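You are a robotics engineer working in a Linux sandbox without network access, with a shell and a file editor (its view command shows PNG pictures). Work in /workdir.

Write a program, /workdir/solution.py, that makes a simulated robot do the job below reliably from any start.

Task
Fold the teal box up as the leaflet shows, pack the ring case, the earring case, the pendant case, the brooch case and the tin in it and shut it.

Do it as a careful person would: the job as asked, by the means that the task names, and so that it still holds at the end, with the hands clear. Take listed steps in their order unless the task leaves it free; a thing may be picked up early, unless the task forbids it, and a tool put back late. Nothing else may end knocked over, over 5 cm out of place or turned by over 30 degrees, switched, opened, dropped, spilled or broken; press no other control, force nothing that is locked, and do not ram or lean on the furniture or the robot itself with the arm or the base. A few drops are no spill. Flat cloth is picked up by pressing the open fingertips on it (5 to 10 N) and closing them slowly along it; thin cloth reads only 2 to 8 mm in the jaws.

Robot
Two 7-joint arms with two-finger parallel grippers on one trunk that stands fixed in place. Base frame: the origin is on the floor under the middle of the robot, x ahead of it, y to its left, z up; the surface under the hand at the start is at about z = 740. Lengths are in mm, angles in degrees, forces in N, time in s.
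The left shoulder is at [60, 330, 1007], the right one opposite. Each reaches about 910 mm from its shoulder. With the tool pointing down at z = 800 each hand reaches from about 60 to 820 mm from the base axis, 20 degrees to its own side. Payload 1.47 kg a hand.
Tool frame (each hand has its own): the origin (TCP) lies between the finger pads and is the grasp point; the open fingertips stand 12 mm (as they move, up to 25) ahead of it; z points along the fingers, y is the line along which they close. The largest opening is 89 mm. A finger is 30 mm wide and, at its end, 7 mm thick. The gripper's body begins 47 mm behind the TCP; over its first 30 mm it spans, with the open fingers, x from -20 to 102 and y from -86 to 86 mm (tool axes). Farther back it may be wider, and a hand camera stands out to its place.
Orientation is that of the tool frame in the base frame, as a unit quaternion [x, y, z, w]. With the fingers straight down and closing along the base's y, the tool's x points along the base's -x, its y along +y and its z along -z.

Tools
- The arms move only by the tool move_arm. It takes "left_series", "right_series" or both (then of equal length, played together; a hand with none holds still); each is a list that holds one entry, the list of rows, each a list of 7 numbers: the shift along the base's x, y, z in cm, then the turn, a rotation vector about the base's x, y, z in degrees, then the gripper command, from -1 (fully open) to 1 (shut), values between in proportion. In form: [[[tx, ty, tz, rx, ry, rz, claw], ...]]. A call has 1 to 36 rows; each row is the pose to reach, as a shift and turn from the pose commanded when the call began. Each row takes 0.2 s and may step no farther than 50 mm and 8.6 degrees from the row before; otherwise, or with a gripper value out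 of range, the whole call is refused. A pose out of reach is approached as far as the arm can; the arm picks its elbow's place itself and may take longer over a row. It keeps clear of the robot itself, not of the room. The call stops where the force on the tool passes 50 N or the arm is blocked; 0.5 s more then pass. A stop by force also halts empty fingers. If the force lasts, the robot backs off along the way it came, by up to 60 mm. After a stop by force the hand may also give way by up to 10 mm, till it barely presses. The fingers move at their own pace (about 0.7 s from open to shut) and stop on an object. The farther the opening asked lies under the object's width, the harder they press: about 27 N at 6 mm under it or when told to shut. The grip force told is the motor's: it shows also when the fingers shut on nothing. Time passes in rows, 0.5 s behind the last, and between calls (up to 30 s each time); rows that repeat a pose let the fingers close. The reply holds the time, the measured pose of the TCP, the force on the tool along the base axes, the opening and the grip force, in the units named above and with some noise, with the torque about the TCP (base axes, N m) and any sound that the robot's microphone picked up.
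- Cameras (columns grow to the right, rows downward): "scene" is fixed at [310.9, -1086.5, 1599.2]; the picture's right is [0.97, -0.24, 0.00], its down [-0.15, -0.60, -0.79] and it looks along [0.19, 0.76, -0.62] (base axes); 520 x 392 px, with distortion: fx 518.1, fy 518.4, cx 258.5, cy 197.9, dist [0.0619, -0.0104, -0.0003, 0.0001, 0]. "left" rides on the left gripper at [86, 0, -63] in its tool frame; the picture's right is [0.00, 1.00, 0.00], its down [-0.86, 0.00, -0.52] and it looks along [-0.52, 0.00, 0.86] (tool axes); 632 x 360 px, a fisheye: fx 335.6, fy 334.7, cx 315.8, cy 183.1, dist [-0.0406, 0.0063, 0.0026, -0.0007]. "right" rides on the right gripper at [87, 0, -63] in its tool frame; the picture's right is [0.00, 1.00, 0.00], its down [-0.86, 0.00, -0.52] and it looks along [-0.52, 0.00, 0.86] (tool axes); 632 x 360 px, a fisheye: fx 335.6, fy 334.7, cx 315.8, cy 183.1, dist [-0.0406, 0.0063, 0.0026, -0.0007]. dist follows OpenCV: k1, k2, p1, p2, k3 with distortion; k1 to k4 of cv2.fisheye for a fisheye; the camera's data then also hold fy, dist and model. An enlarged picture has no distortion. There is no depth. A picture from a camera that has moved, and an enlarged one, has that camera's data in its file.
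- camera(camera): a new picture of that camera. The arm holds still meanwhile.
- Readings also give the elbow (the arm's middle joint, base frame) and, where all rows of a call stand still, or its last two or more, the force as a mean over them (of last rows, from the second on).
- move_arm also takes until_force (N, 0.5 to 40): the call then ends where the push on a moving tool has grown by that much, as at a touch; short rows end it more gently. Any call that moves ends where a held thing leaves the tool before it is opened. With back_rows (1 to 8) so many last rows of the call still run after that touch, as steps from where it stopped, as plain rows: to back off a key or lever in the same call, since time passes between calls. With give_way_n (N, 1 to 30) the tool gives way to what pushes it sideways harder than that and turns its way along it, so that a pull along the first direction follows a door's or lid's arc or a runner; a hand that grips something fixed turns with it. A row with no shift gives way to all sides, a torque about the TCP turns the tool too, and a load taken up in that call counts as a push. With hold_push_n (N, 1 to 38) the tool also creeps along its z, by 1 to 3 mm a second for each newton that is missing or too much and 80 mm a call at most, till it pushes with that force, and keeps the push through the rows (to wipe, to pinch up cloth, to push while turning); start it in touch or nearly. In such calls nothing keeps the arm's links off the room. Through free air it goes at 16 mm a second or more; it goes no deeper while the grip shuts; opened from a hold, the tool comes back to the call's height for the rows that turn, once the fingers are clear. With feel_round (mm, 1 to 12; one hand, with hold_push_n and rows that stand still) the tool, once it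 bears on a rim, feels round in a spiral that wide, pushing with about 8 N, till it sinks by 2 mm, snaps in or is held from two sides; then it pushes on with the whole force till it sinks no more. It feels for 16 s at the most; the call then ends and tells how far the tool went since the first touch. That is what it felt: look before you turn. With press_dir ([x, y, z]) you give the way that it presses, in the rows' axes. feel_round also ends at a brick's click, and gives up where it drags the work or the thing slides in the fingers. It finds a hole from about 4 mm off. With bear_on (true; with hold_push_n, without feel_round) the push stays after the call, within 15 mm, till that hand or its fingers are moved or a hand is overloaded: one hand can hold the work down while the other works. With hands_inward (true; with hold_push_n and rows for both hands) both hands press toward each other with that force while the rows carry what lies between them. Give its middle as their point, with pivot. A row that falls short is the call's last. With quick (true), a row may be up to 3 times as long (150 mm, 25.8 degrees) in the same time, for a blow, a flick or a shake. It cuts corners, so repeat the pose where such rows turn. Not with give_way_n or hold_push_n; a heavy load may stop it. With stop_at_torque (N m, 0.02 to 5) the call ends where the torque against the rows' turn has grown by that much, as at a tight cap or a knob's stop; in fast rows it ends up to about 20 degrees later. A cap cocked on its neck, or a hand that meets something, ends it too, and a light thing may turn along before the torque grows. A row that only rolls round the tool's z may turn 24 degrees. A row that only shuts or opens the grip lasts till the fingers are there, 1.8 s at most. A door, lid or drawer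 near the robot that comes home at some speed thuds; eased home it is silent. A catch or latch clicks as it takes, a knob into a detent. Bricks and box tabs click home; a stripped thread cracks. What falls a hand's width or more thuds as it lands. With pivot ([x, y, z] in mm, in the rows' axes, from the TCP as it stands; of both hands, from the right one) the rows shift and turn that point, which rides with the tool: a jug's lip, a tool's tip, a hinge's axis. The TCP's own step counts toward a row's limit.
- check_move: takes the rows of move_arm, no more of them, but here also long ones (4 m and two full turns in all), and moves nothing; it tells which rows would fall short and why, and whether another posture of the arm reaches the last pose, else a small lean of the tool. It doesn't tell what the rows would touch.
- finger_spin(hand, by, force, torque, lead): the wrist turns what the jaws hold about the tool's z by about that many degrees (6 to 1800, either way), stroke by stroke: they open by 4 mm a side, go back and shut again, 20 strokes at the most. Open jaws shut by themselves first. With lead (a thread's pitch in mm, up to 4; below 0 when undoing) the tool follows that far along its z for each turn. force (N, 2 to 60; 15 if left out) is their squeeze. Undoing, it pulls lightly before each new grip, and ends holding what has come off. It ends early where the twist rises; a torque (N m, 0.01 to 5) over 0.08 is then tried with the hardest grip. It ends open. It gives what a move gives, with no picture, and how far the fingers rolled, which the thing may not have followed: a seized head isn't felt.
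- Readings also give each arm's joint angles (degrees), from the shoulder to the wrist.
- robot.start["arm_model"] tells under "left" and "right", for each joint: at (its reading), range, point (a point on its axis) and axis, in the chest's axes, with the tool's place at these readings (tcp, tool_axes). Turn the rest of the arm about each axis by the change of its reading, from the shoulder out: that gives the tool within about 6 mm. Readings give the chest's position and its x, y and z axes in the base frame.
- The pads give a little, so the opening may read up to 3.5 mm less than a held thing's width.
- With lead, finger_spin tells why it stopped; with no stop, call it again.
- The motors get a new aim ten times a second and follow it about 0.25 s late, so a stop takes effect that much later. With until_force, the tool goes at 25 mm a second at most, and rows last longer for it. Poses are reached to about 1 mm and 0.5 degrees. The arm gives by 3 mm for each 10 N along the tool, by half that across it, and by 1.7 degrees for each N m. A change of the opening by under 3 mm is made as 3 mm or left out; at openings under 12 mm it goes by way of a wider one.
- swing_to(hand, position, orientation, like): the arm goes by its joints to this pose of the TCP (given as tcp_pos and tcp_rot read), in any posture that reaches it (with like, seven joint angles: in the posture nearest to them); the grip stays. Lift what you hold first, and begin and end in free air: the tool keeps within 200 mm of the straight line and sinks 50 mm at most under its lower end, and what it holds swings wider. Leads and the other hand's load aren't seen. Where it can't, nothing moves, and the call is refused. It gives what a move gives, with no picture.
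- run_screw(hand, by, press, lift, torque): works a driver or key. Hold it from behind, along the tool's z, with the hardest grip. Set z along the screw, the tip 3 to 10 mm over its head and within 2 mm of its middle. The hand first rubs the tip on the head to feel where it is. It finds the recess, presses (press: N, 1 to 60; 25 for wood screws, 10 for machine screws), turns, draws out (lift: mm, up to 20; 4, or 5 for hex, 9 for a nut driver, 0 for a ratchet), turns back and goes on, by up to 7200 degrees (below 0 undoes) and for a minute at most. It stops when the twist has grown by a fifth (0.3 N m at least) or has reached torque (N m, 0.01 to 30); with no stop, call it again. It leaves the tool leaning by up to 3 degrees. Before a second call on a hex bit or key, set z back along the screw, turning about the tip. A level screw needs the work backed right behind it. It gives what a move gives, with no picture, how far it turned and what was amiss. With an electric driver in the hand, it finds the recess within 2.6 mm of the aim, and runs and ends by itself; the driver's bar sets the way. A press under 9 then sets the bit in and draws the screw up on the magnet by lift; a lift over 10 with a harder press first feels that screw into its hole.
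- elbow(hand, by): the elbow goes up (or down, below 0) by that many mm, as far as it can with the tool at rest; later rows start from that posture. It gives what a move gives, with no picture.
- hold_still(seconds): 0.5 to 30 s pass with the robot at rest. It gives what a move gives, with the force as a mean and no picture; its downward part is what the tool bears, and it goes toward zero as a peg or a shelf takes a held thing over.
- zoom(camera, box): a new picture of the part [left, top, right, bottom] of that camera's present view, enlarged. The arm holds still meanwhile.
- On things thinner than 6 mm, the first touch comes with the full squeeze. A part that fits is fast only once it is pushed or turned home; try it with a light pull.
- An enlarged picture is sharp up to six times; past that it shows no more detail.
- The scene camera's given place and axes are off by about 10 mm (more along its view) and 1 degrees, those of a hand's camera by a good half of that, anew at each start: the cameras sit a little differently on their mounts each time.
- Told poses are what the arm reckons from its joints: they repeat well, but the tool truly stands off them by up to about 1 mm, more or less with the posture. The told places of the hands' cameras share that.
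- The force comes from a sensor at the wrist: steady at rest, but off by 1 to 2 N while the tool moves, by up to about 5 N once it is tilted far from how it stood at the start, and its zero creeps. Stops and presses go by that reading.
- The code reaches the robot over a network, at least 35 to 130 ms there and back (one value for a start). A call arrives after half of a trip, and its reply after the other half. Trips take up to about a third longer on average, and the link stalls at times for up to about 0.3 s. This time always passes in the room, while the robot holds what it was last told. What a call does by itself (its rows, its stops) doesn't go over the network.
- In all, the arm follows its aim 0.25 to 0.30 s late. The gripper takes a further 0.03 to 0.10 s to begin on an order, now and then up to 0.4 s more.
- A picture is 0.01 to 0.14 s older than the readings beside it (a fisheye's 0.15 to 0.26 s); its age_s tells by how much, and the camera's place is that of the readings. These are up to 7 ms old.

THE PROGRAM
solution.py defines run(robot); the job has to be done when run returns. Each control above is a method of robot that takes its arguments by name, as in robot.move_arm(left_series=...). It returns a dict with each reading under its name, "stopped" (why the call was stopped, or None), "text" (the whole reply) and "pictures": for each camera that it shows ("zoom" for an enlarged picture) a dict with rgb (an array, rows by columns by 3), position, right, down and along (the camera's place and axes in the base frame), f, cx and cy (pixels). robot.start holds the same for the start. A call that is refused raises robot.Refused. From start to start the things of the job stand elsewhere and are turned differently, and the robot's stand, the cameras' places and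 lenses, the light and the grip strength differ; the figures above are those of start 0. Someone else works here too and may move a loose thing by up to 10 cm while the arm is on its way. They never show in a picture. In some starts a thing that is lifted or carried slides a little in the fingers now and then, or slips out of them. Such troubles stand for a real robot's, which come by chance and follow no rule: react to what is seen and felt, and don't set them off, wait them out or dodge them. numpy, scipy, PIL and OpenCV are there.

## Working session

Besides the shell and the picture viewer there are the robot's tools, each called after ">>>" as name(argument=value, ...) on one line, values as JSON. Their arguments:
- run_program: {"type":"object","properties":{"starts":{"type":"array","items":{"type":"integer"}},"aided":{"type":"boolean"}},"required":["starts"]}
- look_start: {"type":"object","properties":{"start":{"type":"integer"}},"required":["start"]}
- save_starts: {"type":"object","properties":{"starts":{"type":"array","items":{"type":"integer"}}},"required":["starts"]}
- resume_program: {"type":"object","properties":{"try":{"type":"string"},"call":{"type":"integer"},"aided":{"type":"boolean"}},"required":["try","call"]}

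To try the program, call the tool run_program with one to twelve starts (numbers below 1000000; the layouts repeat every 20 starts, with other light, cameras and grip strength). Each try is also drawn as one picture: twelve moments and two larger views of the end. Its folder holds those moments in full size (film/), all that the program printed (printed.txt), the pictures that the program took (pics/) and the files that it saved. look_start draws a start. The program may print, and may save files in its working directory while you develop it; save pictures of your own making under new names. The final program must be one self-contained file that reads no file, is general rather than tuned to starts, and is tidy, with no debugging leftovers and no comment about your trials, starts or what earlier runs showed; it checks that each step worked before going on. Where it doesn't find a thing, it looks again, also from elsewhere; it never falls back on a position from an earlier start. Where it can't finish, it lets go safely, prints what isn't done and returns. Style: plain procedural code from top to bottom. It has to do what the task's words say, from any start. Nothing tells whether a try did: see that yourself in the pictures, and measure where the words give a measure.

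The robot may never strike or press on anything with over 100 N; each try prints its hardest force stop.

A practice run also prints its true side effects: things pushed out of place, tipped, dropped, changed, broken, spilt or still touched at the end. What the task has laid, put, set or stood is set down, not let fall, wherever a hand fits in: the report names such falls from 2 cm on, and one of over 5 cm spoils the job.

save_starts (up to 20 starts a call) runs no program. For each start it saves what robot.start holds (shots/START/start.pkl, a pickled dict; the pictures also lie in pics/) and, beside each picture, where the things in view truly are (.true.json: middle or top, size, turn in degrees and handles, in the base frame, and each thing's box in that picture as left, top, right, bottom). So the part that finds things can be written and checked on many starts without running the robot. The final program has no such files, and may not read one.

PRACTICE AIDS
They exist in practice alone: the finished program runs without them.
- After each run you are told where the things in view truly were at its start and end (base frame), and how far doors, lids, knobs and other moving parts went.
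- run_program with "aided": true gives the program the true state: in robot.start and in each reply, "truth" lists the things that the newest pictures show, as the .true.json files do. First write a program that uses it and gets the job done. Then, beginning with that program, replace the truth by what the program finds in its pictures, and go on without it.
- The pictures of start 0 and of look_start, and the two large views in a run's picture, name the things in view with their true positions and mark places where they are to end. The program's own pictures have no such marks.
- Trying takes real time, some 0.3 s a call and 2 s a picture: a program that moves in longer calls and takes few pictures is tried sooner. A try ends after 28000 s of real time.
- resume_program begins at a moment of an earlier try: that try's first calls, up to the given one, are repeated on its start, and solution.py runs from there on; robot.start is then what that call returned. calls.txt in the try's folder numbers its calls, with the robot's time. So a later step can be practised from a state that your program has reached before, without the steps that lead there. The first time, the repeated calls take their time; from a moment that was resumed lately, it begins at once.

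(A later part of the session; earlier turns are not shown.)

```bash
cd /workdir && wc -l src/* && cat src/a_core.py src/b_box.py
```

```text
  193 src/a_core.py
   72 src/b_box.py
  347 src/c_vision.py
  175 src/d_hands.py
  298 src/e_fold.py
  333 src/f_pack.py
  110 src/g_run.py
 1528 total
"""Fold the teal mailer box, pack the four cases and the tin in it, and shut it.

Box frame: the origin lies on the table under the middle of the box's floor, u points
away from the robot, v toward the front wall, z up. The "front" hand is the one on the
front wall's side, the "back" hand the one on the lid's side.
Lengths are in mm, angles in degrees, forces in N.
"""
import cv2
import numpy as np
from scipy.ndimage import map_coordinates
from scipy.spatial.transform import Rotation
from scipy.stats import siegelslopes

SIDE = {"left": 1, "right": -1}
UP = np.array([0.0, 0.0, 1.0])
TABLE = 740.0
CELL = 4.0                  # size of a cell in maps of the table
CELLS = np.stack(np.meshgrid(np.arange(100, 1000, CELL), np.arange(-700, 700, CELL), TABLE, indexing="ij"), -1)[:, :, 0]
FULL_GAP = 88.9
REACH = (250.0, 685.0)      # span of wrist distances from the shoulder that work well

S = {}                      # what the program knows: aims, readings, the box's pose


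class Failed(Exception):
    """A step could not be done."""


# ---------------------------------------------------------------- geometry

def vec(*values):
    return np.array(values, float)


def unit(v):
    return np.asarray(v, float) / np.linalg.norm(v)


def cs(angle):
    return np.cos(np.radians(angle)), np.sin(np.radians(angle))


def heading(angle):
    return vec(*cs(angle), 0)


def bearing(v):
    return np.degrees(np.arctan2(v[1], v[0]))


def wrap(angle):
    return (angle + 180) % 360 - 180


def turn(rotvec):
    return Rotation.from_rotvec(rotvec, degrees=True).as_matrix()


def frame(z, x):
    """Tool axes with the fingers along z and the camera on the side of x."""
    z = unit(z)
    x = unit(np.asarray(x, float) - z * np.dot(x, z))
    return np.column_stack([x, np.cross(z, x), z])


def other(hand):
    return "right" if hand == "left" else "left"


def shoulder(hand):
    return vec(60, 330 * SIDE[hand], 1007)


def stretch(hand, point, fingers):
    """Distance from the shoulder to the wrist with the fingertips at that point."""
    return np.linalg.norm(point - 272 * fingers - shoulder(hand), axis=-1)


def finger_length(gap):
    """How far the fingertips stand ahead of the TCP at this opening."""
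    return np.sqrt(55 ** 2 - (gap / 2 - 8.6) ** 2) - 30


# ---------------------------------------------------------------- moving

def command(name, **arguments):
    try:
        reply = getattr(S["robot"], name)(**arguments)
    except S["robot"].Refused as refusal:
        raise Failed(f"the robot refused: {refusal}") from None
    if "left_tcp_pos" in reply:
        S["reply"] = reply
        S["heard"] += "".join(line for line in reply["text"].splitlines() if "heard" in line)
    return reply


def measured(hand):
    reply = S["reply"]
    return vec(*reply[hand + "_tcp_pos"]), Rotation.from_quat(reply[hand + "_tcp_rot"]).as_matrix()


def opening(hand):
    return S["reply"][hand + "_finger_gap"]


def raw_force(hand):
    reply = S["reply"]
    return vec(*reply.get(hand + "_mean force", reply[hand + "_contact_force"]))


def rows_along(paths, step):
    """Cut paths of (position, axes, gap) waypoints into rows, equally many for each hand."""
    rows = {hand: [] for hand in paths}
    last = {hand: S["aim"][hand] for hand in paths}
    for waypoints in zip(*paths.values()):
        count, legs = 1, {}
        for hand, waypoint in zip(paths, waypoints):
            p0, R0, gap0 = last[hand]
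            p, R, gap = last[hand] = tuple(a if b is None else b for a, b in zip(last[hand], waypoint))
            spin = Rotation.from_matrix(R @ R0.T).as_rotvec(degrees=True)
            legs[hand] = p0, R0, gap0, p - p0, spin, gap - gap0
            count = max(count, np.linalg.norm(p - p0) / step, np.linalg.norm(spin) / 7, abs(gap - gap0) / 20)
        count = int(np.ceil(count - 1e-6))
        for hand, (p0, R0, gap0, shift, spin, widen) in legs.items():
            for k in np.arange(1, count + 1) / count:
                rows[hand].append((p0 + k * shift, turn(k * spin) @ R0, gap0 + k * widen))
    return {hand: series + series[-1:] * 2 for hand, series in rows.items()}


def ran_through(reply, moved):
    """Whether a move came to its end. If not, the aims are where the hands now stand."""
    short = "out of reach" in reply["text"]
    for hand in SIDE if reply["stopped"] else moved if short else ():
        S["aim"][hand] = (*measured(hand), S["aim"][hand][2])
    if short:
        raise Failed("a pose was out of reach")
    if not reply["stopped"]:
        return True
    if "passed its limit" in reply["stopped"] or "blocked" in reply["stopped"]:
        raise Failed("the arm ran into something")
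    for hand in S["load"].keys() - moved:       # a stop takes the load off a hand that holds the box down
        bear(hand, S["load"][hand])
    return False


def move_hands(paths, step=15, **options):
    """Follow the paths and come to rest. Returns True if the move ran to its end."""
    rows = rows_along(paths, step)
    count = len(next(iter(rows.values())))
    for first in range(0, count, 36):
        series = {}
        for hand in paths:
            p0, R0, _ = S["aim"][hand]
            series[hand + "_series"] = [[
                [*((p - p0) / 10).tolist(), *Rotation.from_matrix(R @ R0.T).as_rotvec(degrees=True).tolist(),
                 float(np.clip(1 - 2 * gap / FULL_GAP, -1, 1))] for p, R, gap in rows[hand][first:first + 36]]]
        reply = command("move_arm", **series, **options)
        S["aim"].update({hand: rows[hand][first:first + 36][-1] for hand in paths})
        if not ran_through(reply, paths.keys()):
            return False
    return True


def move(hand, *waypoints, **options):
    return move_hands({hand: waypoints}, **options)


def shift(hand, by, **options):
    return move(hand, (S["aim"][hand][0] + by, None, None), **options)


def set_gap(hand, gap):
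    move(hand, (None, None, gap), *[(None, None, None)] * 2)


def tare(hand):
    """With the hand at rest in free air: take its pose as the aim and its force as zero."""
    if np.linalg.norm(measured(hand)[0] - S["aim"][hand][0]) > 1.5:
        S["aim"][hand] = (*measured(hand), S["aim"][hand][2])
    S["zero"][hand] = raw_force(hand)


def swing(hand, position, axes):
    """Go there by the joints, with the elbow up and the wrist's roll inside its range."""
    out = position - 200 * axes[:, 2] - shoulder(hand)
    extra = np.hypot(*out[:2]) - 450
    roll = np.clip(wrap(bearing(axes[:, 0]) - bearing(out)), -170, 170)
    like = [-SIDE[hand] * bearing(out), 0.2 * extra, 0, 115 - 0.22 * extra, 0, 65, SIDE[hand] * roll]
    reply = command("swing_to", hand=hand, position=position.tolist(),
                    orientation=Rotation.from_matrix(axes).as_quat().tolist(), like=[float(q) for q in like])
    S["aim"][hand] = (position, axes, S["aim"][hand][2])
    return ran_through(reply, {hand})

# ---------------------------------------------------------------- the box

CARD = 3.0
WALL = 58.0                 # height of the walls, between creases
LID_HINGE = -139.6          # v of the creases behind the floor, with the blank flat
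FLAP_HINGE = -292.7


def both_sides(half):
    return half + [(-u, v) for u, v in half[::-1]]


# name: (the panel it hangs on, way from its crease to its free edge, outline starting on the crease)
PANELS = {
    "floor": (None, (0, 0), both_sides([(101.5, -81.5), (101.5, 81.5)])),
    "front wall": ("floor", (0, 1), both_sides([(101.5, 81.5), (101.5, 139.8)])),
    "wall top": ("front wall", (0, 1), both_sides([(98, 139.8), (98, 146.5)])),
    "inner wall": ("wall top", (0, 1), both_sides([(98, 146.5), (95, 203.5), (73, 203.5), (71, 206), (39, 206), (37, 203.5)])),
    "back wall": ("floor", (0, -1), both_sides([(101.5, -81.5), (101.5, LID_HINGE)])),
    "lid": ("back wall", (0, -1), both_sides([(97, LID_HINGE), (97, FLAP_HINGE)])),
    "flap": ("lid", (0, -1), both_sides([(92, FLAP_HINGE), (80.5, -342.5)])),
}
ENDS = {"far": 1, "near": -1}
for end, su in ENDS.items():
    PANELS[end + " side"] = ("floor", (su, 0), [
        (su * 101.5, -78.3), (su * 159.3, -78.3), (su * 159.3, 78.3), (su * 101.5, 78.3)])
    for wall, sv in (("front", 1), ("back", -1)):
        PANELS[f"{end} {wall} ear"] = (end + " side", (0, sv), [(su * u, sv * v) for u, v in (
            (104.5, 78.3), (157.5, 78.3), (157.5, 118), (148, 138), (104.5, 138))])
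    PANELS[end + " wing"] = ("lid", (su, 0), [(su * u, v) for u, v in (
        (97, -146.5), (105, -147.5), (118, -157.5), (130, -169.5), (139, -184.5), (147, -201.5), (147, -267), (97, -285))])


def panel_frames(angles):
    """For each panel the turn and shift that take it from the flat blank to its folded place."""
    frames = {"floor": (np.eye(3), np.zeros(3))}
    for name, (parent, out, outline) in list(PANELS.items())[1:]:
        R, shift_ = frames[parent]
        hinge = vec(*outline[0], CARD / 2)
        fold = turn(angles[name] * vec(out[1], -out[0], 0))
        frames[name] = R @ fold, R @ (hinge - fold @ hinge) + shift_
    return frames


def rim(outline, spacing):
    """Points along an outline, in the middle of the card's thickness."""
    corners = np.array([(u, v, CARD / 2) for u, v in outline])
    return np.vstack([np.linspace(a, b, int(np.linalg.norm(b - a) / spacing) + 1, endpoint=False)
                      for a, b in zip(corners, np.roll(corners, -1, axis=0))])


RIMS = {name: rim(outline, 7) for name, (_, _, outline) in PANELS.items()}


def box_axes(yaw):
    return np.column_stack([heading(yaw), heading(yaw + 90 * S["mirror"]), UP])


def to_base(point, pose=None):
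    x, y, yaw = S["box"] if pose is None else pose
    return np.asarray(point, float) @ box_axes(yaw).T + (x, y, TABLE)


def to_box(point):
    return (point - vec(*S["box"][:2], TABLE)) @ box_axes(S["box"][2])


def along(direction):
    """A direction of the box frame in the base frame."""
    return box_axes(S["box"][2]) @ direction
```

```bash
cd /workdir && cat src/d_hands.py src/g_run.py; cat dev/hook.py; cat dev/B dev/L dev/S dev/ed.py
```

```text
# ---------------------------------------------------------------- hands at the box
# An attitude is the way that the fingers point and the side that the camera is on, both in the box frame.

U, V = vec(1, 0, 0), vec(0, 1, 0)
GIVE = vec(0.6, 0.6, 0.35)      # how far the arm gives for each newton
HOVER = 115                     # height of the fingertips that clears the walls


def leaning(u, v, camera):
    return vec(u, v, -1), camera


def at(point, attitude, gap=0):
    """The waypoint that puts the fingertips at this point of the box frame."""
    axes = frame(along(attitude[0]), along(attitude[1]))
    return to_base(point) - finger_length(gap) * axes[:, 2], axes, gap


def tip(hand):
    position, axes = measured(hand)
    return to_box(position + finger_length(opening(hand)) * axes[:, 2])


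def force(hand):
    return (raw_force(hand) - S["zero"][hand]) @ box_axes(S["box"][2])


def nudge(hand, by, **options):
    return shift(hand, along(by), **options)


def wrist_roll(hand, position, axes):
    """How far the camera is turned from the line from the shoulder to the wrist."""
    return wrap(bearing(axes[:, 0]) - bearing((position - 200 * axes[:, 2] - shoulder(hand)).T))


def travel(hand, waypoint):
    """Go up, across and down to a place in free air."""
    (p0, R0, _), (p1, R1, gap) = S["aim"][hand], waypoint
    top = TABLE + HOVER + 55
    if p0[2] < top - 15:
        move(hand, (vec(*p0[:2], top), R0, None), step=35)
    if np.linalg.norm((p1 - p0)[:2]) > 25 or abs(R1 - R0).max() > 0.25:
        swing(hand, vec(*p1[:2], max(p1[2], top)), R1)
    move(hand, waypoint, step=35)
    tare(hand)


def lower(hand, waypoint, limit=7):
    """Go down where nothing should be in the way."""
    if not move(hand, waypoint, step=5, until_force=limit):
        raise Failed("the fingers met something on their way down")
    tare(hand)


def bear(hand, wanted, tries=4):
    """Push until the card pushes back with this force."""
    for _ in range(tries):
        missing = wanted - force(hand)
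        if abs(missing).max() < 3:
            return
        nudge(hand, -missing * GIVE - 2 * UP * (force(hand)[2] < 1))


def let_go(hand):
    """Take the load off, and lift the fingertips clear of the walls."""
    position, axes = measured(hand)
    S["load"].pop(hand, None)
    move(hand, (position + 2 * UP, axes, None), (None, None, None), (None, None, None),
         (position + max(HOVER - tip(hand)[2], 10) * UP, axes, None))
    tare(hand)


def hold(hand, spot, attitude, preload=(0, 0), load=33):
    """Press the card to the table at this spot, braced the way that the other hand will push."""
    for _ in range(3):
        travel(hand, at((*spot, HOVER), attitude))
        locate()
        low = CARD + abs(S["aim"][hand][1][2, :2]) @ (15, 7)
        move(hand, at((*spot, HOVER), attitude), at((*spot, 80), attitude))
        if move(hand, at((*spot, low + 2), attitude), step=5, until_force=7):
            tare(hand)
            for share, tries in ((0.15, 2), (0.45, 1), (0.75, 1), (1, 3)):
                bear(hand, share * vec(*preload, load), tries)
            locate()
            if np.linalg.norm(tip(hand)[:2] - spot) < 14 and force(hand)[2] > 0.7 * load:
                S["load"][hand] = vec(*preload, load)
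                return
        let_go(hand)
    raise Failed("the box could not be held down")


def steady(hand, spot, attitude, preload=(0, 0), load=33):
    """Have this hand, and no other, hold the box down there."""
    if hand in S["load"] and np.linalg.norm(tip(hand)[:2] - spot) < 14 and force(hand)[2] > 0.6 * load:
        return
    for holder in list(S["load"]):
        let_go(holder)
    stand_back(other(hand))
    hold(hand, spot, attitude, preload, load)


def strain(hand, position, axes):
    """By how much a pose lies outside what the arm does well."""
    distance = stretch(hand, position + 25 * axes[:, 2], axes[:, 2])
    across = -SIDE[hand] * position[..., 1] - 0.6 * position[..., 0]
    return np.maximum(REACH[0] - distance, 0) + np.maximum(distance - REACH[1], 0) + 2 * np.maximum(across, 0)


def room_round(cells):
    """For each cell of the table its distance from the marked ones, below zero inside them."""
    return CELL * (distance_to(cells) - distance_to(~cells))


def short_of(room, points, wanted):
    return np.maximum(wanted - on_map(room, points), 0)


def best_place(work):
    """The nearest pose that the box can slide to and where the work (hand, point, attitude, room) can be done."""
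    room, inside = room_round(S["clutter"] | item_cells(S["items"], 2)), room_round(~S["table"])
    outline = np.vstack([RIMS[name][::3] @ R.T + shift_ for name, (R, shift_) in panel_frames(S["angles"]).items()])
    span = np.arange(-180, 181, 10.0)
    shifts = vec(*[(x, y, 0) for x in span for y in span])
    best = (np.inf,)
    for spin in range(-45, 46, 3):
        pose = S["box"] + (0, 0, spin)
        cost = np.linalg.norm(shifts, axis=1) / 20 + abs(spin) / 8
        cost += 8 * (cost > 0) + max(abs(pose[2]) - 20, 0) + 2 * short_of(inside, to_base((0, 0, 0), pose) + shifts, 120)
        for part in (0.25, 0.5, 0.75, 1):
            passing = to_base(outline, S["box"] + (0, 0, part * spin)) + part * shifts[:, None]
            cost += short_of(room, passing, 10).max(axis=1)
        for role, point, attitude, radius in work:
            points = to_base(point, pose) + shifts
            axes = frame(*[box_axes(pose[2]) @ direction for direction in attitude])
            cost += strain(S[role], points - 25 * axes[:, 2], axes) + short_of(room, points, radius)
        best = min(best, (cost.min(), *(pose + shifts[cost.argmin()])))
    return vec(*best[1:])


def slide_box(work, front_spot):
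    """Slide the box to where the work can be done, under fingertips that stand far enough apart to turn it."""
    for _ in range(3):
        goal = best_place(work)
        if np.allclose(goal, S["box"]):
            return
        hold(S["back"], (15, -312), leaning(0, 0, U), load=20)
        hold(S["front"], front_spot, leaning(0, 0, U), load=20)
        start, change = to_base((0, 0, 0)), goal - S["box"]
        steps = [(part * vec(*change[:2], 0), turn(part * change[2] * UP)) for part in np.linspace(0, 1.04, 9)[1:]]
        move_hands({hand: [(start + by + spin @ (position - start), spin @ axes, None) for by, spin in steps]
                    for hand, (position, axes, _) in S["aim"].items()}, step=8)
        S["box"] = goal
        for hand in SIDE:
            let_go(hand)
        clear_hands()
        locate()


def stand_back(hand):
    """Take the hand to its own end of the box, from where its camera sees all of it."""
    way = V if hand == S["front"] else -V
    waypoint = at(S["stand"][hand] * way + 150 * UP, leaning(0, 0, way + 0.4 * U))
    if np.linalg.norm(waypoint[0] - S["aim"][hand][0]) > 20:
        travel(hand, waypoint)


def clear_hands():
    """Take each hand that does not hold the box down out of the way."""
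    for hand in SIDE:
        if hand not in S["load"]:
            stand_back(hand)


# ---------------------------------------------------------------- the job

def survey(height):
    """Look over the table from four places with each hand."""
    move_hands({hand: [(vec(*measured(hand)[0][:2], max(measured(hand)[0][2], 1000)), None, 0)] for hand in SIDE}, step=40)
    for hand, side in SIDE.items():
        swing(hand, vec(400, 330 * side, height + 20), frame(-UP, (0, -side, 0)))
    views = []
    for hand, side in SIDE.items():
        views.append(look(hand))
        for x, y, camera in ((330, 130, (-1, -0.3)), (540, 130, (1, 0)), (480, 260, (0, 1))):
            swing(hand, vec(x, y * side, height), frame(-UP, (camera[0], camera[1] * side, 0)))
            move(hand, (None, None, None))
            views.append(look(hand))
    return views


def find_things():
    for height in (1080, 1140, 1020):
        views = survey(height)
        if find_blank(views):
            break
    else:
        raise Failed("the teal box was not found")
    S["front"], S["back"] = list(SIDE)[::S["mirror"]]
    map_table(views)
    clear_hands()
    locate()


def fold_sides():
    slide_box(FRONT_WORK, (0, 175))
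    for end in ENDS:
        fold(end + " side", 70, fold_side, end)


def fold_ears():
    for wall in ("back", "front"):
        for end in ENDS:
            fold(f"{end} {wall} ear", 60, fold_ear, end, wall)


def fold_front_wall():
    front, back = S["front"], S["back"]
    fold_front()
    lock_front()
    let_go(back)
    for end in ENDS:
        tuck_ear(back, end)
    stand_back(back)
    move(front, (measured(front)[0] + 2 * UP, None, 25), (None, None, None), (None, None, None))
    let_go(front)
    stand_back(front)
    locate()


def fold_back_wall():
    slide_box(LID_WORK, (0, 15))
    S["stand"][S["back"]] = 370
    raise_back()


def fold_lid():
    for end in ENDS:
        fold(end + " wing", 88, fold_wing, end)
    fold("flap", 52, fold_flap)
    let_go(S["front"])


def pack_things():
    S["stand"][S["front"]] = 280
    clear_hands()
    for name in SLOTS:
        pack(name)
        S["packed"].append(name)
    clear_hands()


def give_up():
    """Set down what is carried, and take both hands off the box."""
    for hand in SIDE:
        try:
            if "carried" in S and S["carried"][1][0] == hand:
                put_aside()
            elif opening(hand) > 1:
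                set_gap(hand, opening(hand) + 12)
            if "box" in S:
                let_go(hand)
        except Failed as trouble:
            print(f"{hand} hand: {trouble}")


def run(robot):
    S.update(robot=robot, reply=robot.start, zero={}, load={}, heard="", items={}, sizes=dict(SIZES), packed=[],
             colours={name: name for name in SIZES},
             mount={hand: np.zeros(6) for hand in SIDE}, stand={hand: 150 for hand in SIDE},
             angles={name: 0.0 for name in list(PANELS)[1:]})
    S["aim"] = {hand: (*measured(hand), opening(hand)) for hand in SIDE}
    steps = [("finding the box", find_things), ("the sides", fold_sides), ("the ears", fold_ears),
             ("the front wall", fold_front_wall), ("the back wall", fold_back_wall), ("the wings and the flap", fold_lid),
             ("packing", pack_things), ("shutting", shut)]
    for index, (_, step) in enumerate(steps):
        try:
            step()
        except Failed as trouble:
            give_up()
            print(f"Stopped: {trouble}. Not done: {', '.join(title for title, _ in steps[index:])}.")
            return
    print("The box is folded, packed and shut.")


# ======== dev harness
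import pickle as _pk, copy as _cp, traceback as _tb, os as _os
np.set_printoptions(suppress=True,linewidth=200,precision=1)
def log(*a):
    with open('log.txt','a') as f: f.write(' '.join(f'{x:.1f}' if isinstance(x,float) else str(x) for x in a)+'\n')
_command=command; _N=[0]; _T={}; TRUST=True
def command(name,**kw):
    aim=dict(S['aim']); r=_command(name,**kw); _N[0]+=1
    rec=dict(n=_N[0],name=name,kw=kw,aim=aim,reply=r,state=_cp.deepcopy({k:v for k,v in S.items() if k in('box','angles','mount','mirror','front','back','items','zero','sizes')}))
    if name not in('camera','zoom'): rec['reply']={k:v for k,v in r.items() if k!='pictures'}
    else: _T.update({t['name']:t for t in r.get('truth') or []})
    with open('rec.pkl','ab') as f: _pk.dump(rec,f)
    if r.get('stopped') or 'heard' in r['text'] or 'out of reach' in r['text']: log('   call',_N[0],'t',r['time'],(r.get('stopped') or '')[:60],[l[:150] for l in r['text'].split('\n') if 'heard' in l or 'out of reach' in l])
    return r
def tname(n,mirror):
    n=n.replace('far','left' if mirror>0 else 'right').replace('near','right' if mirror>0 else 'left').replace('wing','lid wing')
    return 'teal box '+('lid flap' if n=='flap' else n)
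def true_state(T,mirror):
    ang={n:T[tname(n,mirror)]['now'] for n in list(PANELS)[1:] if tname(n,mirror) in T}
    b=T.get('teal box')
    if not b: return None,ang
    A=[(0,0)];Bp=[b['centre'][:2]]
    for n,p in {'front wall':(0,81.5),'back wall':(0,-81.5),'far side':(101.5,0),'near side':(-101.5,0),'lid':(0,-139.6),'flap':(0,-292.7)}.items():
        t=T.get(tname(n,mirror))
        if t and (n not in('lid','flap') or abs(ang.get('back wall',9))+abs(ang.get('lid',9))<4): A.append((p[0],p[1]*mirror));Bp.append(t['pivot'][:2])
    if len(A)<3: return vec(*b['centre'][:2],wrap(2*b['yaw'])/2),ang
    A=np.array(A)@[1,1j];Bp=np.array(Bp)@[1,1j]; r=np.sum((Bp-Bp.mean())*np.conj(A-A.mean())); r/=abs(r); o=Bp.mean()-r*A.mean()
    return vec(o.real,o.imag,np.degrees(np.angle(r))),ang
def _ab(n): return ''.join(w[0] for w in n.split())+('w' if n=='near wing' or n=='far wing' else '')
def peek(tag='',cams=('scene',)):
    if not AIDED: return
    _T.clear()
    for c in cams: command('camera',camera=c)
    p,a=true_state(_T,S['mirror'])
    log('      T',tag,' '.join(f'{_ab(n)}={v:.0f}' for n,v in a.items() if abs(v)>.9),(to_box(vec(*p[:2],TABLE))[:2],round(p[2]-S['box'][2],1),_T['teal box']['tilt']) if p is not None else '')
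_locate=locate
def locate(*a,**k):
    _T.clear(); old=dict(S['angles']); v=_locate(*a,**k)
    if AIDED:
        p,ang=true_state(_T,S['mirror'])
        log('  LOC',_N[0],S['box'],'err',S['box']-p if p is not None else None,' '.join(f"{_ab(n)}={t:.0f}/{S['angles'][n]:.0f}" for n,t in ang.items() if abs(t)>.9 or S['angles'][n]))
        if not TRUST:
            if p is not None: S['box']=p
            S['angles']={**old,**{n:(t if abs(t)>3 else 0.0) for n,t in ang.items()}}
    return v
def mark(tag):
    log('MARK',tag,'call',_N[0],'t',S['reply']['time'],*[np.round(S['reply'][h+'_joint angles']).astype(int).tolist() for h in SIDE])
    with open(f'state{_N[0]}.pkl','wb') as f: _pk.dump({k:v for k,v in S.items() if k not in('robot','reply')},f)
def _marked(f):
    def g(*a,**k):
        mark(f.__name__+' '+' '.join(x for x in a if isinstance(x,str))); return f(*a,**k)
    return g
for _n in 'fold_sides fold_ears fold_front_wall lock_front fold_back_wall slide_box fold_side fold_ear tuck_ear pinch_flap pull_up raise_back fold_wing fold_flap pack_things pack shut fold_lid give_up'.split():
    if _n in globals(): globals()[_n]=_marked(globals()[_n])
_find_items=find_items
def find_items(views,names,*a,**k):
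    f=_find_items(views,names,*a,**k)
    for n in f:
        if AIDED and n in _T: log('      err',n,S['items'][n][:2]-_T[n]['centre'][:2],round(wrap(4*(S['items'][n][2]-_T[n]['yaw']))/4,1),'z',_T[n]['centre'][2],'tilt',_T[n].get('tilt'),'box',to_box(vec(*_T[n]['centre']))[:2])
    return f
def print(*a):
    import builtins; builtins.print(*a); log('PRINT',*a)
_run=run
def run(robot):
    global AIDED
    AIDED='truth' in robot.start
    try:
        if 'RESUME' in globals():
            S.update(_pk.loads(RESUME)); S.update(robot=robot,reply=robot.start if 'left_tcp_pos' in robot.start else None); _N[0]=RESUME_N
            if S['reply'] is None: command('hold_still',seconds=.5)
            resumed()
        else: _run(robot)
    except Exception: log(_tb.format_exc()[-700:])
    mark('end')
#!/bin/bash
# dev/B [run call 'python body of resumed()']
cd /workdir; cat src/*.py dev/hook.py > solution.py
[ -n "$TRUST" ] && echo "TRUST=True" >> solution.py
if [ -n "$1" ]; then python3 - "$@" <<'P' >> solution.py
import sys,glob,zlib,base64
d=sorted(glob.glob(f'/workdir/runs/{sys.argv[1]}*'))[0]
print(f"import zlib,base64\nRESUME=zlib.decompress(base64.b64decode({base64.b64encode(zlib.compress(open(f'{d}/state{sys.argv[2]}.pkl','rb').read()))!r}))\nRESUME_N={sys.argv[2]}\ndef resumed():\n    front,back=S['front'],S['back']")
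for l in sys.argv[3].split('\n'): print('    '+l)
P
fi
python3 dev/undef.py
#!/bin/bash
# dev/L run[_startN] [cols]
for d in $(ls -d /workdir/runs/${1} /workdir/runs/${1}_start* 2>/dev/null); do echo "=== $(basename $d)"; cut -c1-${2:-200} $d/log.txt; done
#!/bin/bash
# dev/S run 'from pattern' ['to pattern'] [cols]: compact log section
/workdir/dev/L $1 300 | sed -n "/$2/,/${3:-MARK end}/p" | grep -v '^    share' | sed 's/ [fn]fe=90\(\/90\)\?//g;s/array//;s/np.float64//;s/  */ /g' | cut -c1-${4:-150}
def sub(path, old, new, count=1):
    s=open(path).read(); assert old in s, (path, old[:60]); open(path,'w').write(s.replace(old,new,count))
def between(path, a, b, new):
    s=open(path).read(); i=s.index(a); j=s.index(b,i) if b else len(s); open(path,'w').write(s[:i]+new+s[j:])
A,B,C,D,E,F,G=['/workdir/src/'+n+'.py' for n in 'a_core b_box c_vision d_hands e_fold f_pack g_run'.split()]
```

```bash
cd /workdir && cat src/e_fold.py
```

```text
# ---------------------------------------------------------------- folding

PALM_PRESS = leaning(-0.85, 0, -U)
FRONT_WORK = [("front", (171, 35, 0), leaning(0.07, 0, V), 22), ("back", (-171, -35, 0), leaning(-0.07, 0, -V), 22),
              *[(role, (su * 160, sv * 125, 14), leaning(0.1 * su, -0.3 * sv, sv * V), 22)
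                for su in (1, -1) for role, sv in (("front", 1), ("back", -1))],
              ("front", (-40, 215, 0), leaning(0, 0.07, -U), 22), ("front", (-40, 80, 17), PALM_PRESS, 0),
              ("back", (85, -45, 10), leaning(0.1, 0.2, -V), 0)]
LID_WORK = [("back", (30, -355, 0), leaning(0, -0.07, U), 25), ("back", (30, -400, 0), leaning(0, 1, U), 62),
            ("back", (159, -232, 0), leaning(0.07, 0, -V), 22), ("back", (-159, -232, 0), leaning(-0.07, 0, -V), 22),
            ("front", (55, -215, 0), leaning(0, -0.3, U), 0), ("front", (-55, -215, 0), leaning(0.3, 0, V), 0),
            ("back", (58, 25, 20), leaning(0, 0, U), 0), ("front", (38, -38, 20), leaning(0, 0, V), 0),
            ("front", (0, 88, 32), leaning(0, -1.2, U), 0)]


def ray(out, angle):
    """The direction of a panel that points along out when flat, at this fold angle."""
    return cs(angle)[0] * out + cs(angle)[1] * UP


def half_width(out, attitude):
    """How far the shut fingertips reach from their middle, this way."""
    return 15 if abs(out @ attitude[1]) > 0.5 else 7


def seat(hand, edge, out, attitude, push, height=2.0):
    """Stand the fingertips on the table by a panel's free edge, and press on the edge.
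    Where the table ends short of them, they are held at this height."""
    spot = edge + (half_width(out, attitude) + 5) * out
    move(hand, at((*spot[:2], 12), attitude))
    lower(hand, at((*spot[:2], 3), attitude))
    for _ in range(5):
        nudge(hand, -1.2 * UP)
        if force(hand)[2] > 1.5:
            break
    else:
        nudge(hand, (height - tip(hand)[2]) * UP)
    for _ in range(12):
        felt = force(hand)
        if felt @ out > push - 1.5:
            return True
        nudge(hand, -out * np.clip(0.6 * (push - felt @ out), 1, 4) + max(0.25 * (felt[2] - 2), 0) * UP)
    return False


def carry(hand, out, length, first, last, push):
    """Take the edge that the fingertips press on round its crease. Returns whether they still bear on it."""
    start, felt = S["aim"][hand][0], force(hand)
    path = []
    for angle in np.linspace(first, last, 7)[1:]:
        wanted = push * ray(out, angle) - 4 * min(1, (angle - first) / 15) * ray(out, angle + 90)
        path.append((start + along(length * (ray(out, angle) - ray(out, first)) - GIVE * (wanted - felt)), None, None))
    move(hand, *path)
    log('  carry', last, force(hand) @ ray(out, last), -force(hand) @ ray(out, last + 90), tip(hand))
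    return np.linalg.norm(force(hand)) > 1.5


def break_crease(hand, hinge, out, length, attitude):
    """Lift a flat panel by its edge till its crease yields, so that the edge stays off the table."""
    for height in (0.7, 1.7, -0.3):
        lifted = seat(hand, hinge + length * out, out, attitude, 15, height) and carry(hand, out, length, 0, 38, 15)
        position = measured(hand)[0]
        move(hand, (position + along(3 * out), None, None), (position + along(24 * out), None, None), step=7)
        if lifted:
            return
    raise Failed("a panel could not be lifted off the table")


def reach_edge(hand, edge, out, attitude):
    spot = edge + (half_width(out, attitude) + 5) * out
    travel(hand, at(spot + HOVER * UP, attitude))
    lower(hand, at(spot + 20 * UP, attitude))


def lift_panel(hand, name, hinge, out, length, attitude, first=14, push=6):
    """Raise a panel to 60 degrees, from the first angle, at which it rests once its crease has yielded."""
    for attempt in range(3):
        reach_edge(hand, hinge + length * out, out, attitude)
        if attempt or S["angles"][name] < 8:
            break_crease(hand, hinge, out, length, attitude)
        if seat(hand, hinge + length * out, out, attitude, push) and carry(hand, out, length, first, 60, push):
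            return
    raise Failed("the fingers lost the " + name)


def bend(hand, name, hinge, out, length, attitude, last, limit):
    """Raise a panel and push it over to the last angle, or till it takes that force; then let it spring back."""
    half = half_width(out, attitude)

    def behind(angle):
        point = (length if angle < 90 else length - 9) * ray(out, angle) + 1.5 * ray(out, angle - 90)
        return at(hinge + point + half * out - 9 * (angle < 90) * UP, attitude)

    if S["angles"][name] < 35:
        lift_panel(hand, name, hinge, out, length, attitude)
    else:
        reach_edge(hand, hinge + length * out, out, attitude)
    move(hand, *[behind(angle) for angle in np.linspace(68, last - 4, 12)])
    for angle in range(last, last + 22, 3):
        move(hand, behind(angle))
        offset = tip(hand) - hinge - half * out
        log('  over', angle, bearing((offset @ out, offset[2])) % 360 - 2, force(hand))
        if bearing((offset @ out, offset[2])) % 360 - 2 > last - 1.5 or np.linalg.norm(force(hand)) > limit:
            break
    clear = behind(100)[0] + along(24 * out + 8 * UP)
    move(hand, *[behind(back) for back in np.linspace(angle, 100, 8)], (clear, None, None), (clear + 60 * UP, None, None), step=8)


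def fold(name, least, work, *arguments):
    """Work on a panel till the cameras show that it stands at this angle at least."""
    for _ in range(4):
        try:
            work(*arguments)
        except Failed as trouble:
            print(f"{name}: {trouble}")
            for hand in SIDE:
                let_go(hand)
        clear_hands()
        locate([{name: angle} for angle in (0, *range(13, 115, 6))])
        if S["angles"][name] >= least:
            return
    raise Failed(f"the {name} would not stay folded")


def fold_side(end):
    su = ENDS[end]
    hand = S["front" if end == "far" else "back"]
    steady(other(hand), (-20 * su, -55 * su), leaning(0, 0.3 * su, -su * V), (-7 * su, 0))
    bend(hand, end + " side", vec(101.5 * su, 35 * su, 1.5), su * U, 58, leaning(0.07 * su, 0, su * V), 147, 15)
    S["angles"][end + " side"] = 84


def fold_ear(end, wall):
    """Sweep an ear round its crease, well into the box, and let it spring back across the wall's place."""
    hand, su, sv = S[wall], ENDS[end], 1 if wall == "front" else -1
    attitude = leaning(0.1 * su, -0.3 * sv, sv * V)
    if wall == "front":
        steady(S["back"], (0, -40), leaning(0, 0.3, -V), (0, -8))
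    else:
        steady(S["front"], (20, 55), leaning(0, -0.3, V), (7, 0))

    def path(*points):
        return [at((su * u, sv * v, 14), attitude) for u, v in points]

    travel(hand, at((su * 163, sv * 124, HOVER), attitude))
    lower(hand, *path((163, 124)))
    move(hand, *path((138, 135), (108, 140), (95, 138), (84, 132), (74, 123), (66, 111), (62, 93), (66, 70), (72, 52)), step=8)
    log('  ear', force(hand))
    back_out = [(64, 78), (60, 108), (56, 128)]
    if wall == "front":
        back_out += [(140, 128), (140, 40), (128, 40), (119, 40), (119, 40), (125, 40), (131, 40), (140, 40)]
    move(hand, *path(*back_out), at((su * back_out[-1][0], sv * back_out[-1][1], HOVER), attitude))
    S["angles"][f"{end} {wall} ear"] = 78


def persist(hand, waypoint):
    """Go there even if the move is stopped because the card comes loose between the fingers."""
    for _ in range(3):
        if move(hand, waypoint, step=6):
            return


def fold_front():
    """Raise the front wall, roll the inner wall over the ears, and press its tabs into the floor's slots."""
    front, u, attitude = S["front"], -40, leaning(0, 0, -U)
    steady(S["back"], (0, -40), leaning(0, 0.3, -V), (0, -8))
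    lift_panel(front, "inner wall", vec(u, 143.5, 1.5), V, 60, leaning(0, 0.07, -U), first=8, push=13)
    move(front, *[at((u, v, z), attitude) for v, z in (
        (182, 51), (164, 70), (142, 89), (117, 99), (90, 102), (65, 99), (53, 96), (44, 91))], step=8)
    log('front up', force(front)); peek()
    for inner, outer, z in ((40, 98, 80), (39, 98, 68), (40, 98, 57), (43, 96, 49), (46, 90, 41), (51, 87, 34),
                            (57, 86, 28), (64, 85, 22), (70, 85, 15), (73, 85, 8)):
        persist(front, at((u, (inner + outer) / 2, z), attitude, outer - inner))
        log('roll', inner, z, tip(front), opening(front), force(front)); peek()
    for _ in range(8):
        nudge(front, (0.6 * force(front)[0], 0, -1.5))
        log('sink', tip(front), opening(front), force(front))
        if tip(front)[2] < 5:
            break


def lock_front():
    """Astride the double wall, tilt the hand and press on the wall's top with the palm, while the inner
    finger keeps the tabs over their slots. The hand stays there and holds the box down."""
    front, back = S["front"], S["back"]
    S["load"][back], S["heard"] = vec(0, 4, 33), ""
    bear(back, S["load"][back])
    persist(front, at((-40, 78, 16), leaning(-0.2, 0, -U), 15))
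    for lean in (9, 11, 14):
        persist(front, at((-40, 78, 30), PALM_PRESS, 15))
        for _ in range(8):
            if force(front)[1] > 1.5 - lean:
                nudge(front, np.clip(0.6 * (lean + force(front)[1]), 1, 5) * V)
        for load in (6, 18, 28, 38):
            if "click" not in S["heard"]:
                bear(front, vec(0, -lean, load))
                log('press', tip(front), opening(front), force(front)); peek()
        if "click" in S["heard"]:
            break
    else:
        raise Failed("the inner wall's tabs did not click into the floor")
    for load in (32, 42, 30):
        S["load"][front] = vec(0, 0, load)
        bear(front, S["load"][front])
        log('home', tip(front), opening(front), force(front)); peek()
    S["angles"].update({name: 90 for name in PANELS if "side" in name or "front" in name or name in ("wall top", "inner wall")})


def tuck_ear(hand, end):
    """Press a back ear against its side, so that it springs back no farther than the back wall's place."""
    su = ENDS[end]
    attitude = leaning(0.1 * su, 0.2, -V)

    def path(*points):
        return [at((su * u, -v, 10), attitude) for u, v in points]

    travel(hand, at((su * 60, -120, HOVER), attitude))
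    lower(hand, *path((60, 120)))
    move(hand, *path((60, 93), (64, 70), (72, 52), (78, 46)), step=8)
    for u in range(81, 94, 3):
        move(hand, *path((u, 45)))
        log('  tuck', tip(hand), force(hand))
        if -su * force(hand)[0] > 5:
            break
    move(hand, *path((70, 52), (60, 70), (55, 98)), at((su * 55, -98, HOVER), attitude), step=12)
    S["angles"][end + " back ear"] = 98


def pinch_flap(hand):
    """Bend a lip on the flap, slip a finger under it and pinch it."""
    hinge, attitude = vec(30, FLAP_HINGE, 1.5), leaning(0, -0.07, U)
    reach_edge(hand, hinge - 50 * V, -V, attitude)
    if S["angles"]["flap"] < 8:
        break_crease(hand, hinge, -V, 50, attitude)

    def lower_finger(depth, z, gap):
        return at(hinge + (0, depth - 48.5, z - 1.5) + gap / 2 * unit(V + UP), leaning(0, 1, U), gap)

    move(hand, (S["aim"][hand][0] + 30 * UP, None, None), lower_finger(-10, 45, 30))
    move(hand, lower_finger(-10, 7, 30), step=5, until_force=6)
    tare(hand)
    move(hand, lower_finger(24, 7, 30), *[lower_finger(24, 11, gap) for gap in (24, 18, 12, 6)],
         lower_finger(24, 13, 0), *[(None, None, None)] * 2, step=10)
    for _ in range(2):
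        nudge(hand, force(hand) * GIVE + 0.5 * UP)
    log('pinched', tip(hand), opening(hand), force(hand)); peek()
    S["angles"]["flap"] = 44
    if not 1.5 < opening(hand) < 7:
        raise Failed("the flap was not caught")


def pull_up(hand):
    """Raise the back wall by the flap, with the lid drawn taut, and lay it back again."""
    position, axes, _ = S["aim"][hand]
    crease = vec(tip(hand)[0], FLAP_HINGE, 1.5)
    hinge, grip = vec(crease[0], -81.5, 1.5), axes.T @ (position - to_base(crease))
    radius, path = hinge[1] - FLAP_HINGE + 2, [(position, axes, None)]
    for angle in (6, 14, 24, 36, 50, 64, 76, 84, 90, 95):
        axes = at(crease, leaning(0, np.tan(np.radians(45 - min(angle, 84) / 2)), U))[1]
        path.append((to_base(hinge + radius * ray(-V, angle)) + axes @ grip, axes, None))
        move(hand, path[-1], step=20)
        log('  pull', angle, radius, -force(hand) @ ray(-V, angle), -force(hand) @ ray(-V, angle + 90), opening(hand))
        if opening(hand) < 1.5:
            raise Failed("the flap slipped out of the fingers")
        radius += np.clip(0.5 * (5 + force(hand) @ ray(-V, angle)), -2, 2)
    peek()
    move(hand, *path[-2::-1], step=20)


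def raise_back():
    front, back = S["front"], S["back"]
    steady(front, (0, -200), leaning(0, -0.3, U), (0, 7))
    pinch_flap(back)
    let_go(front)
    hold(front, (-40, 0), leaning(0, -0.15, U), load=28)
    pull_up(back)
    let_go(front)
    hold(front, (-55, -215), leaning(0.3, 0, V), (-7, 0))
    position = measured(back)[0] + along(4 * unit(V + UP))
    move(back, (position, None, 12), *[(None, None, None)] * 3, (position + along(40 * unit(UP - V)), None, None))
    S["angles"]["flap"] = 23
    stand_back(back)


def fold_wing(end):
    su = ENDS[end]
    steady(S["front"], (-55 * su, -215), leaning(0.3, 0, V) if end == "far" else leaning(0, -0.3, U), (-7 * su, 0))
    bend(S["back"], end + " wing", vec(97 * su, -232, 1.5), su * U, 50, leaning(0.07 * su, 0, -V), 164, 8)
    S["angles"][end + " wing"] = 94


def fold_flap():
    steady(S["front"], (0, -160), leaning(0, -0.3, U), (0, 3))
    bend(S["back"], "flap", vec(0, FLAP_HINGE, 1.5), -V, 50, leaning(0, -0.07, -V), 116, 12)
    S["angles"]["flap"] = 66
```

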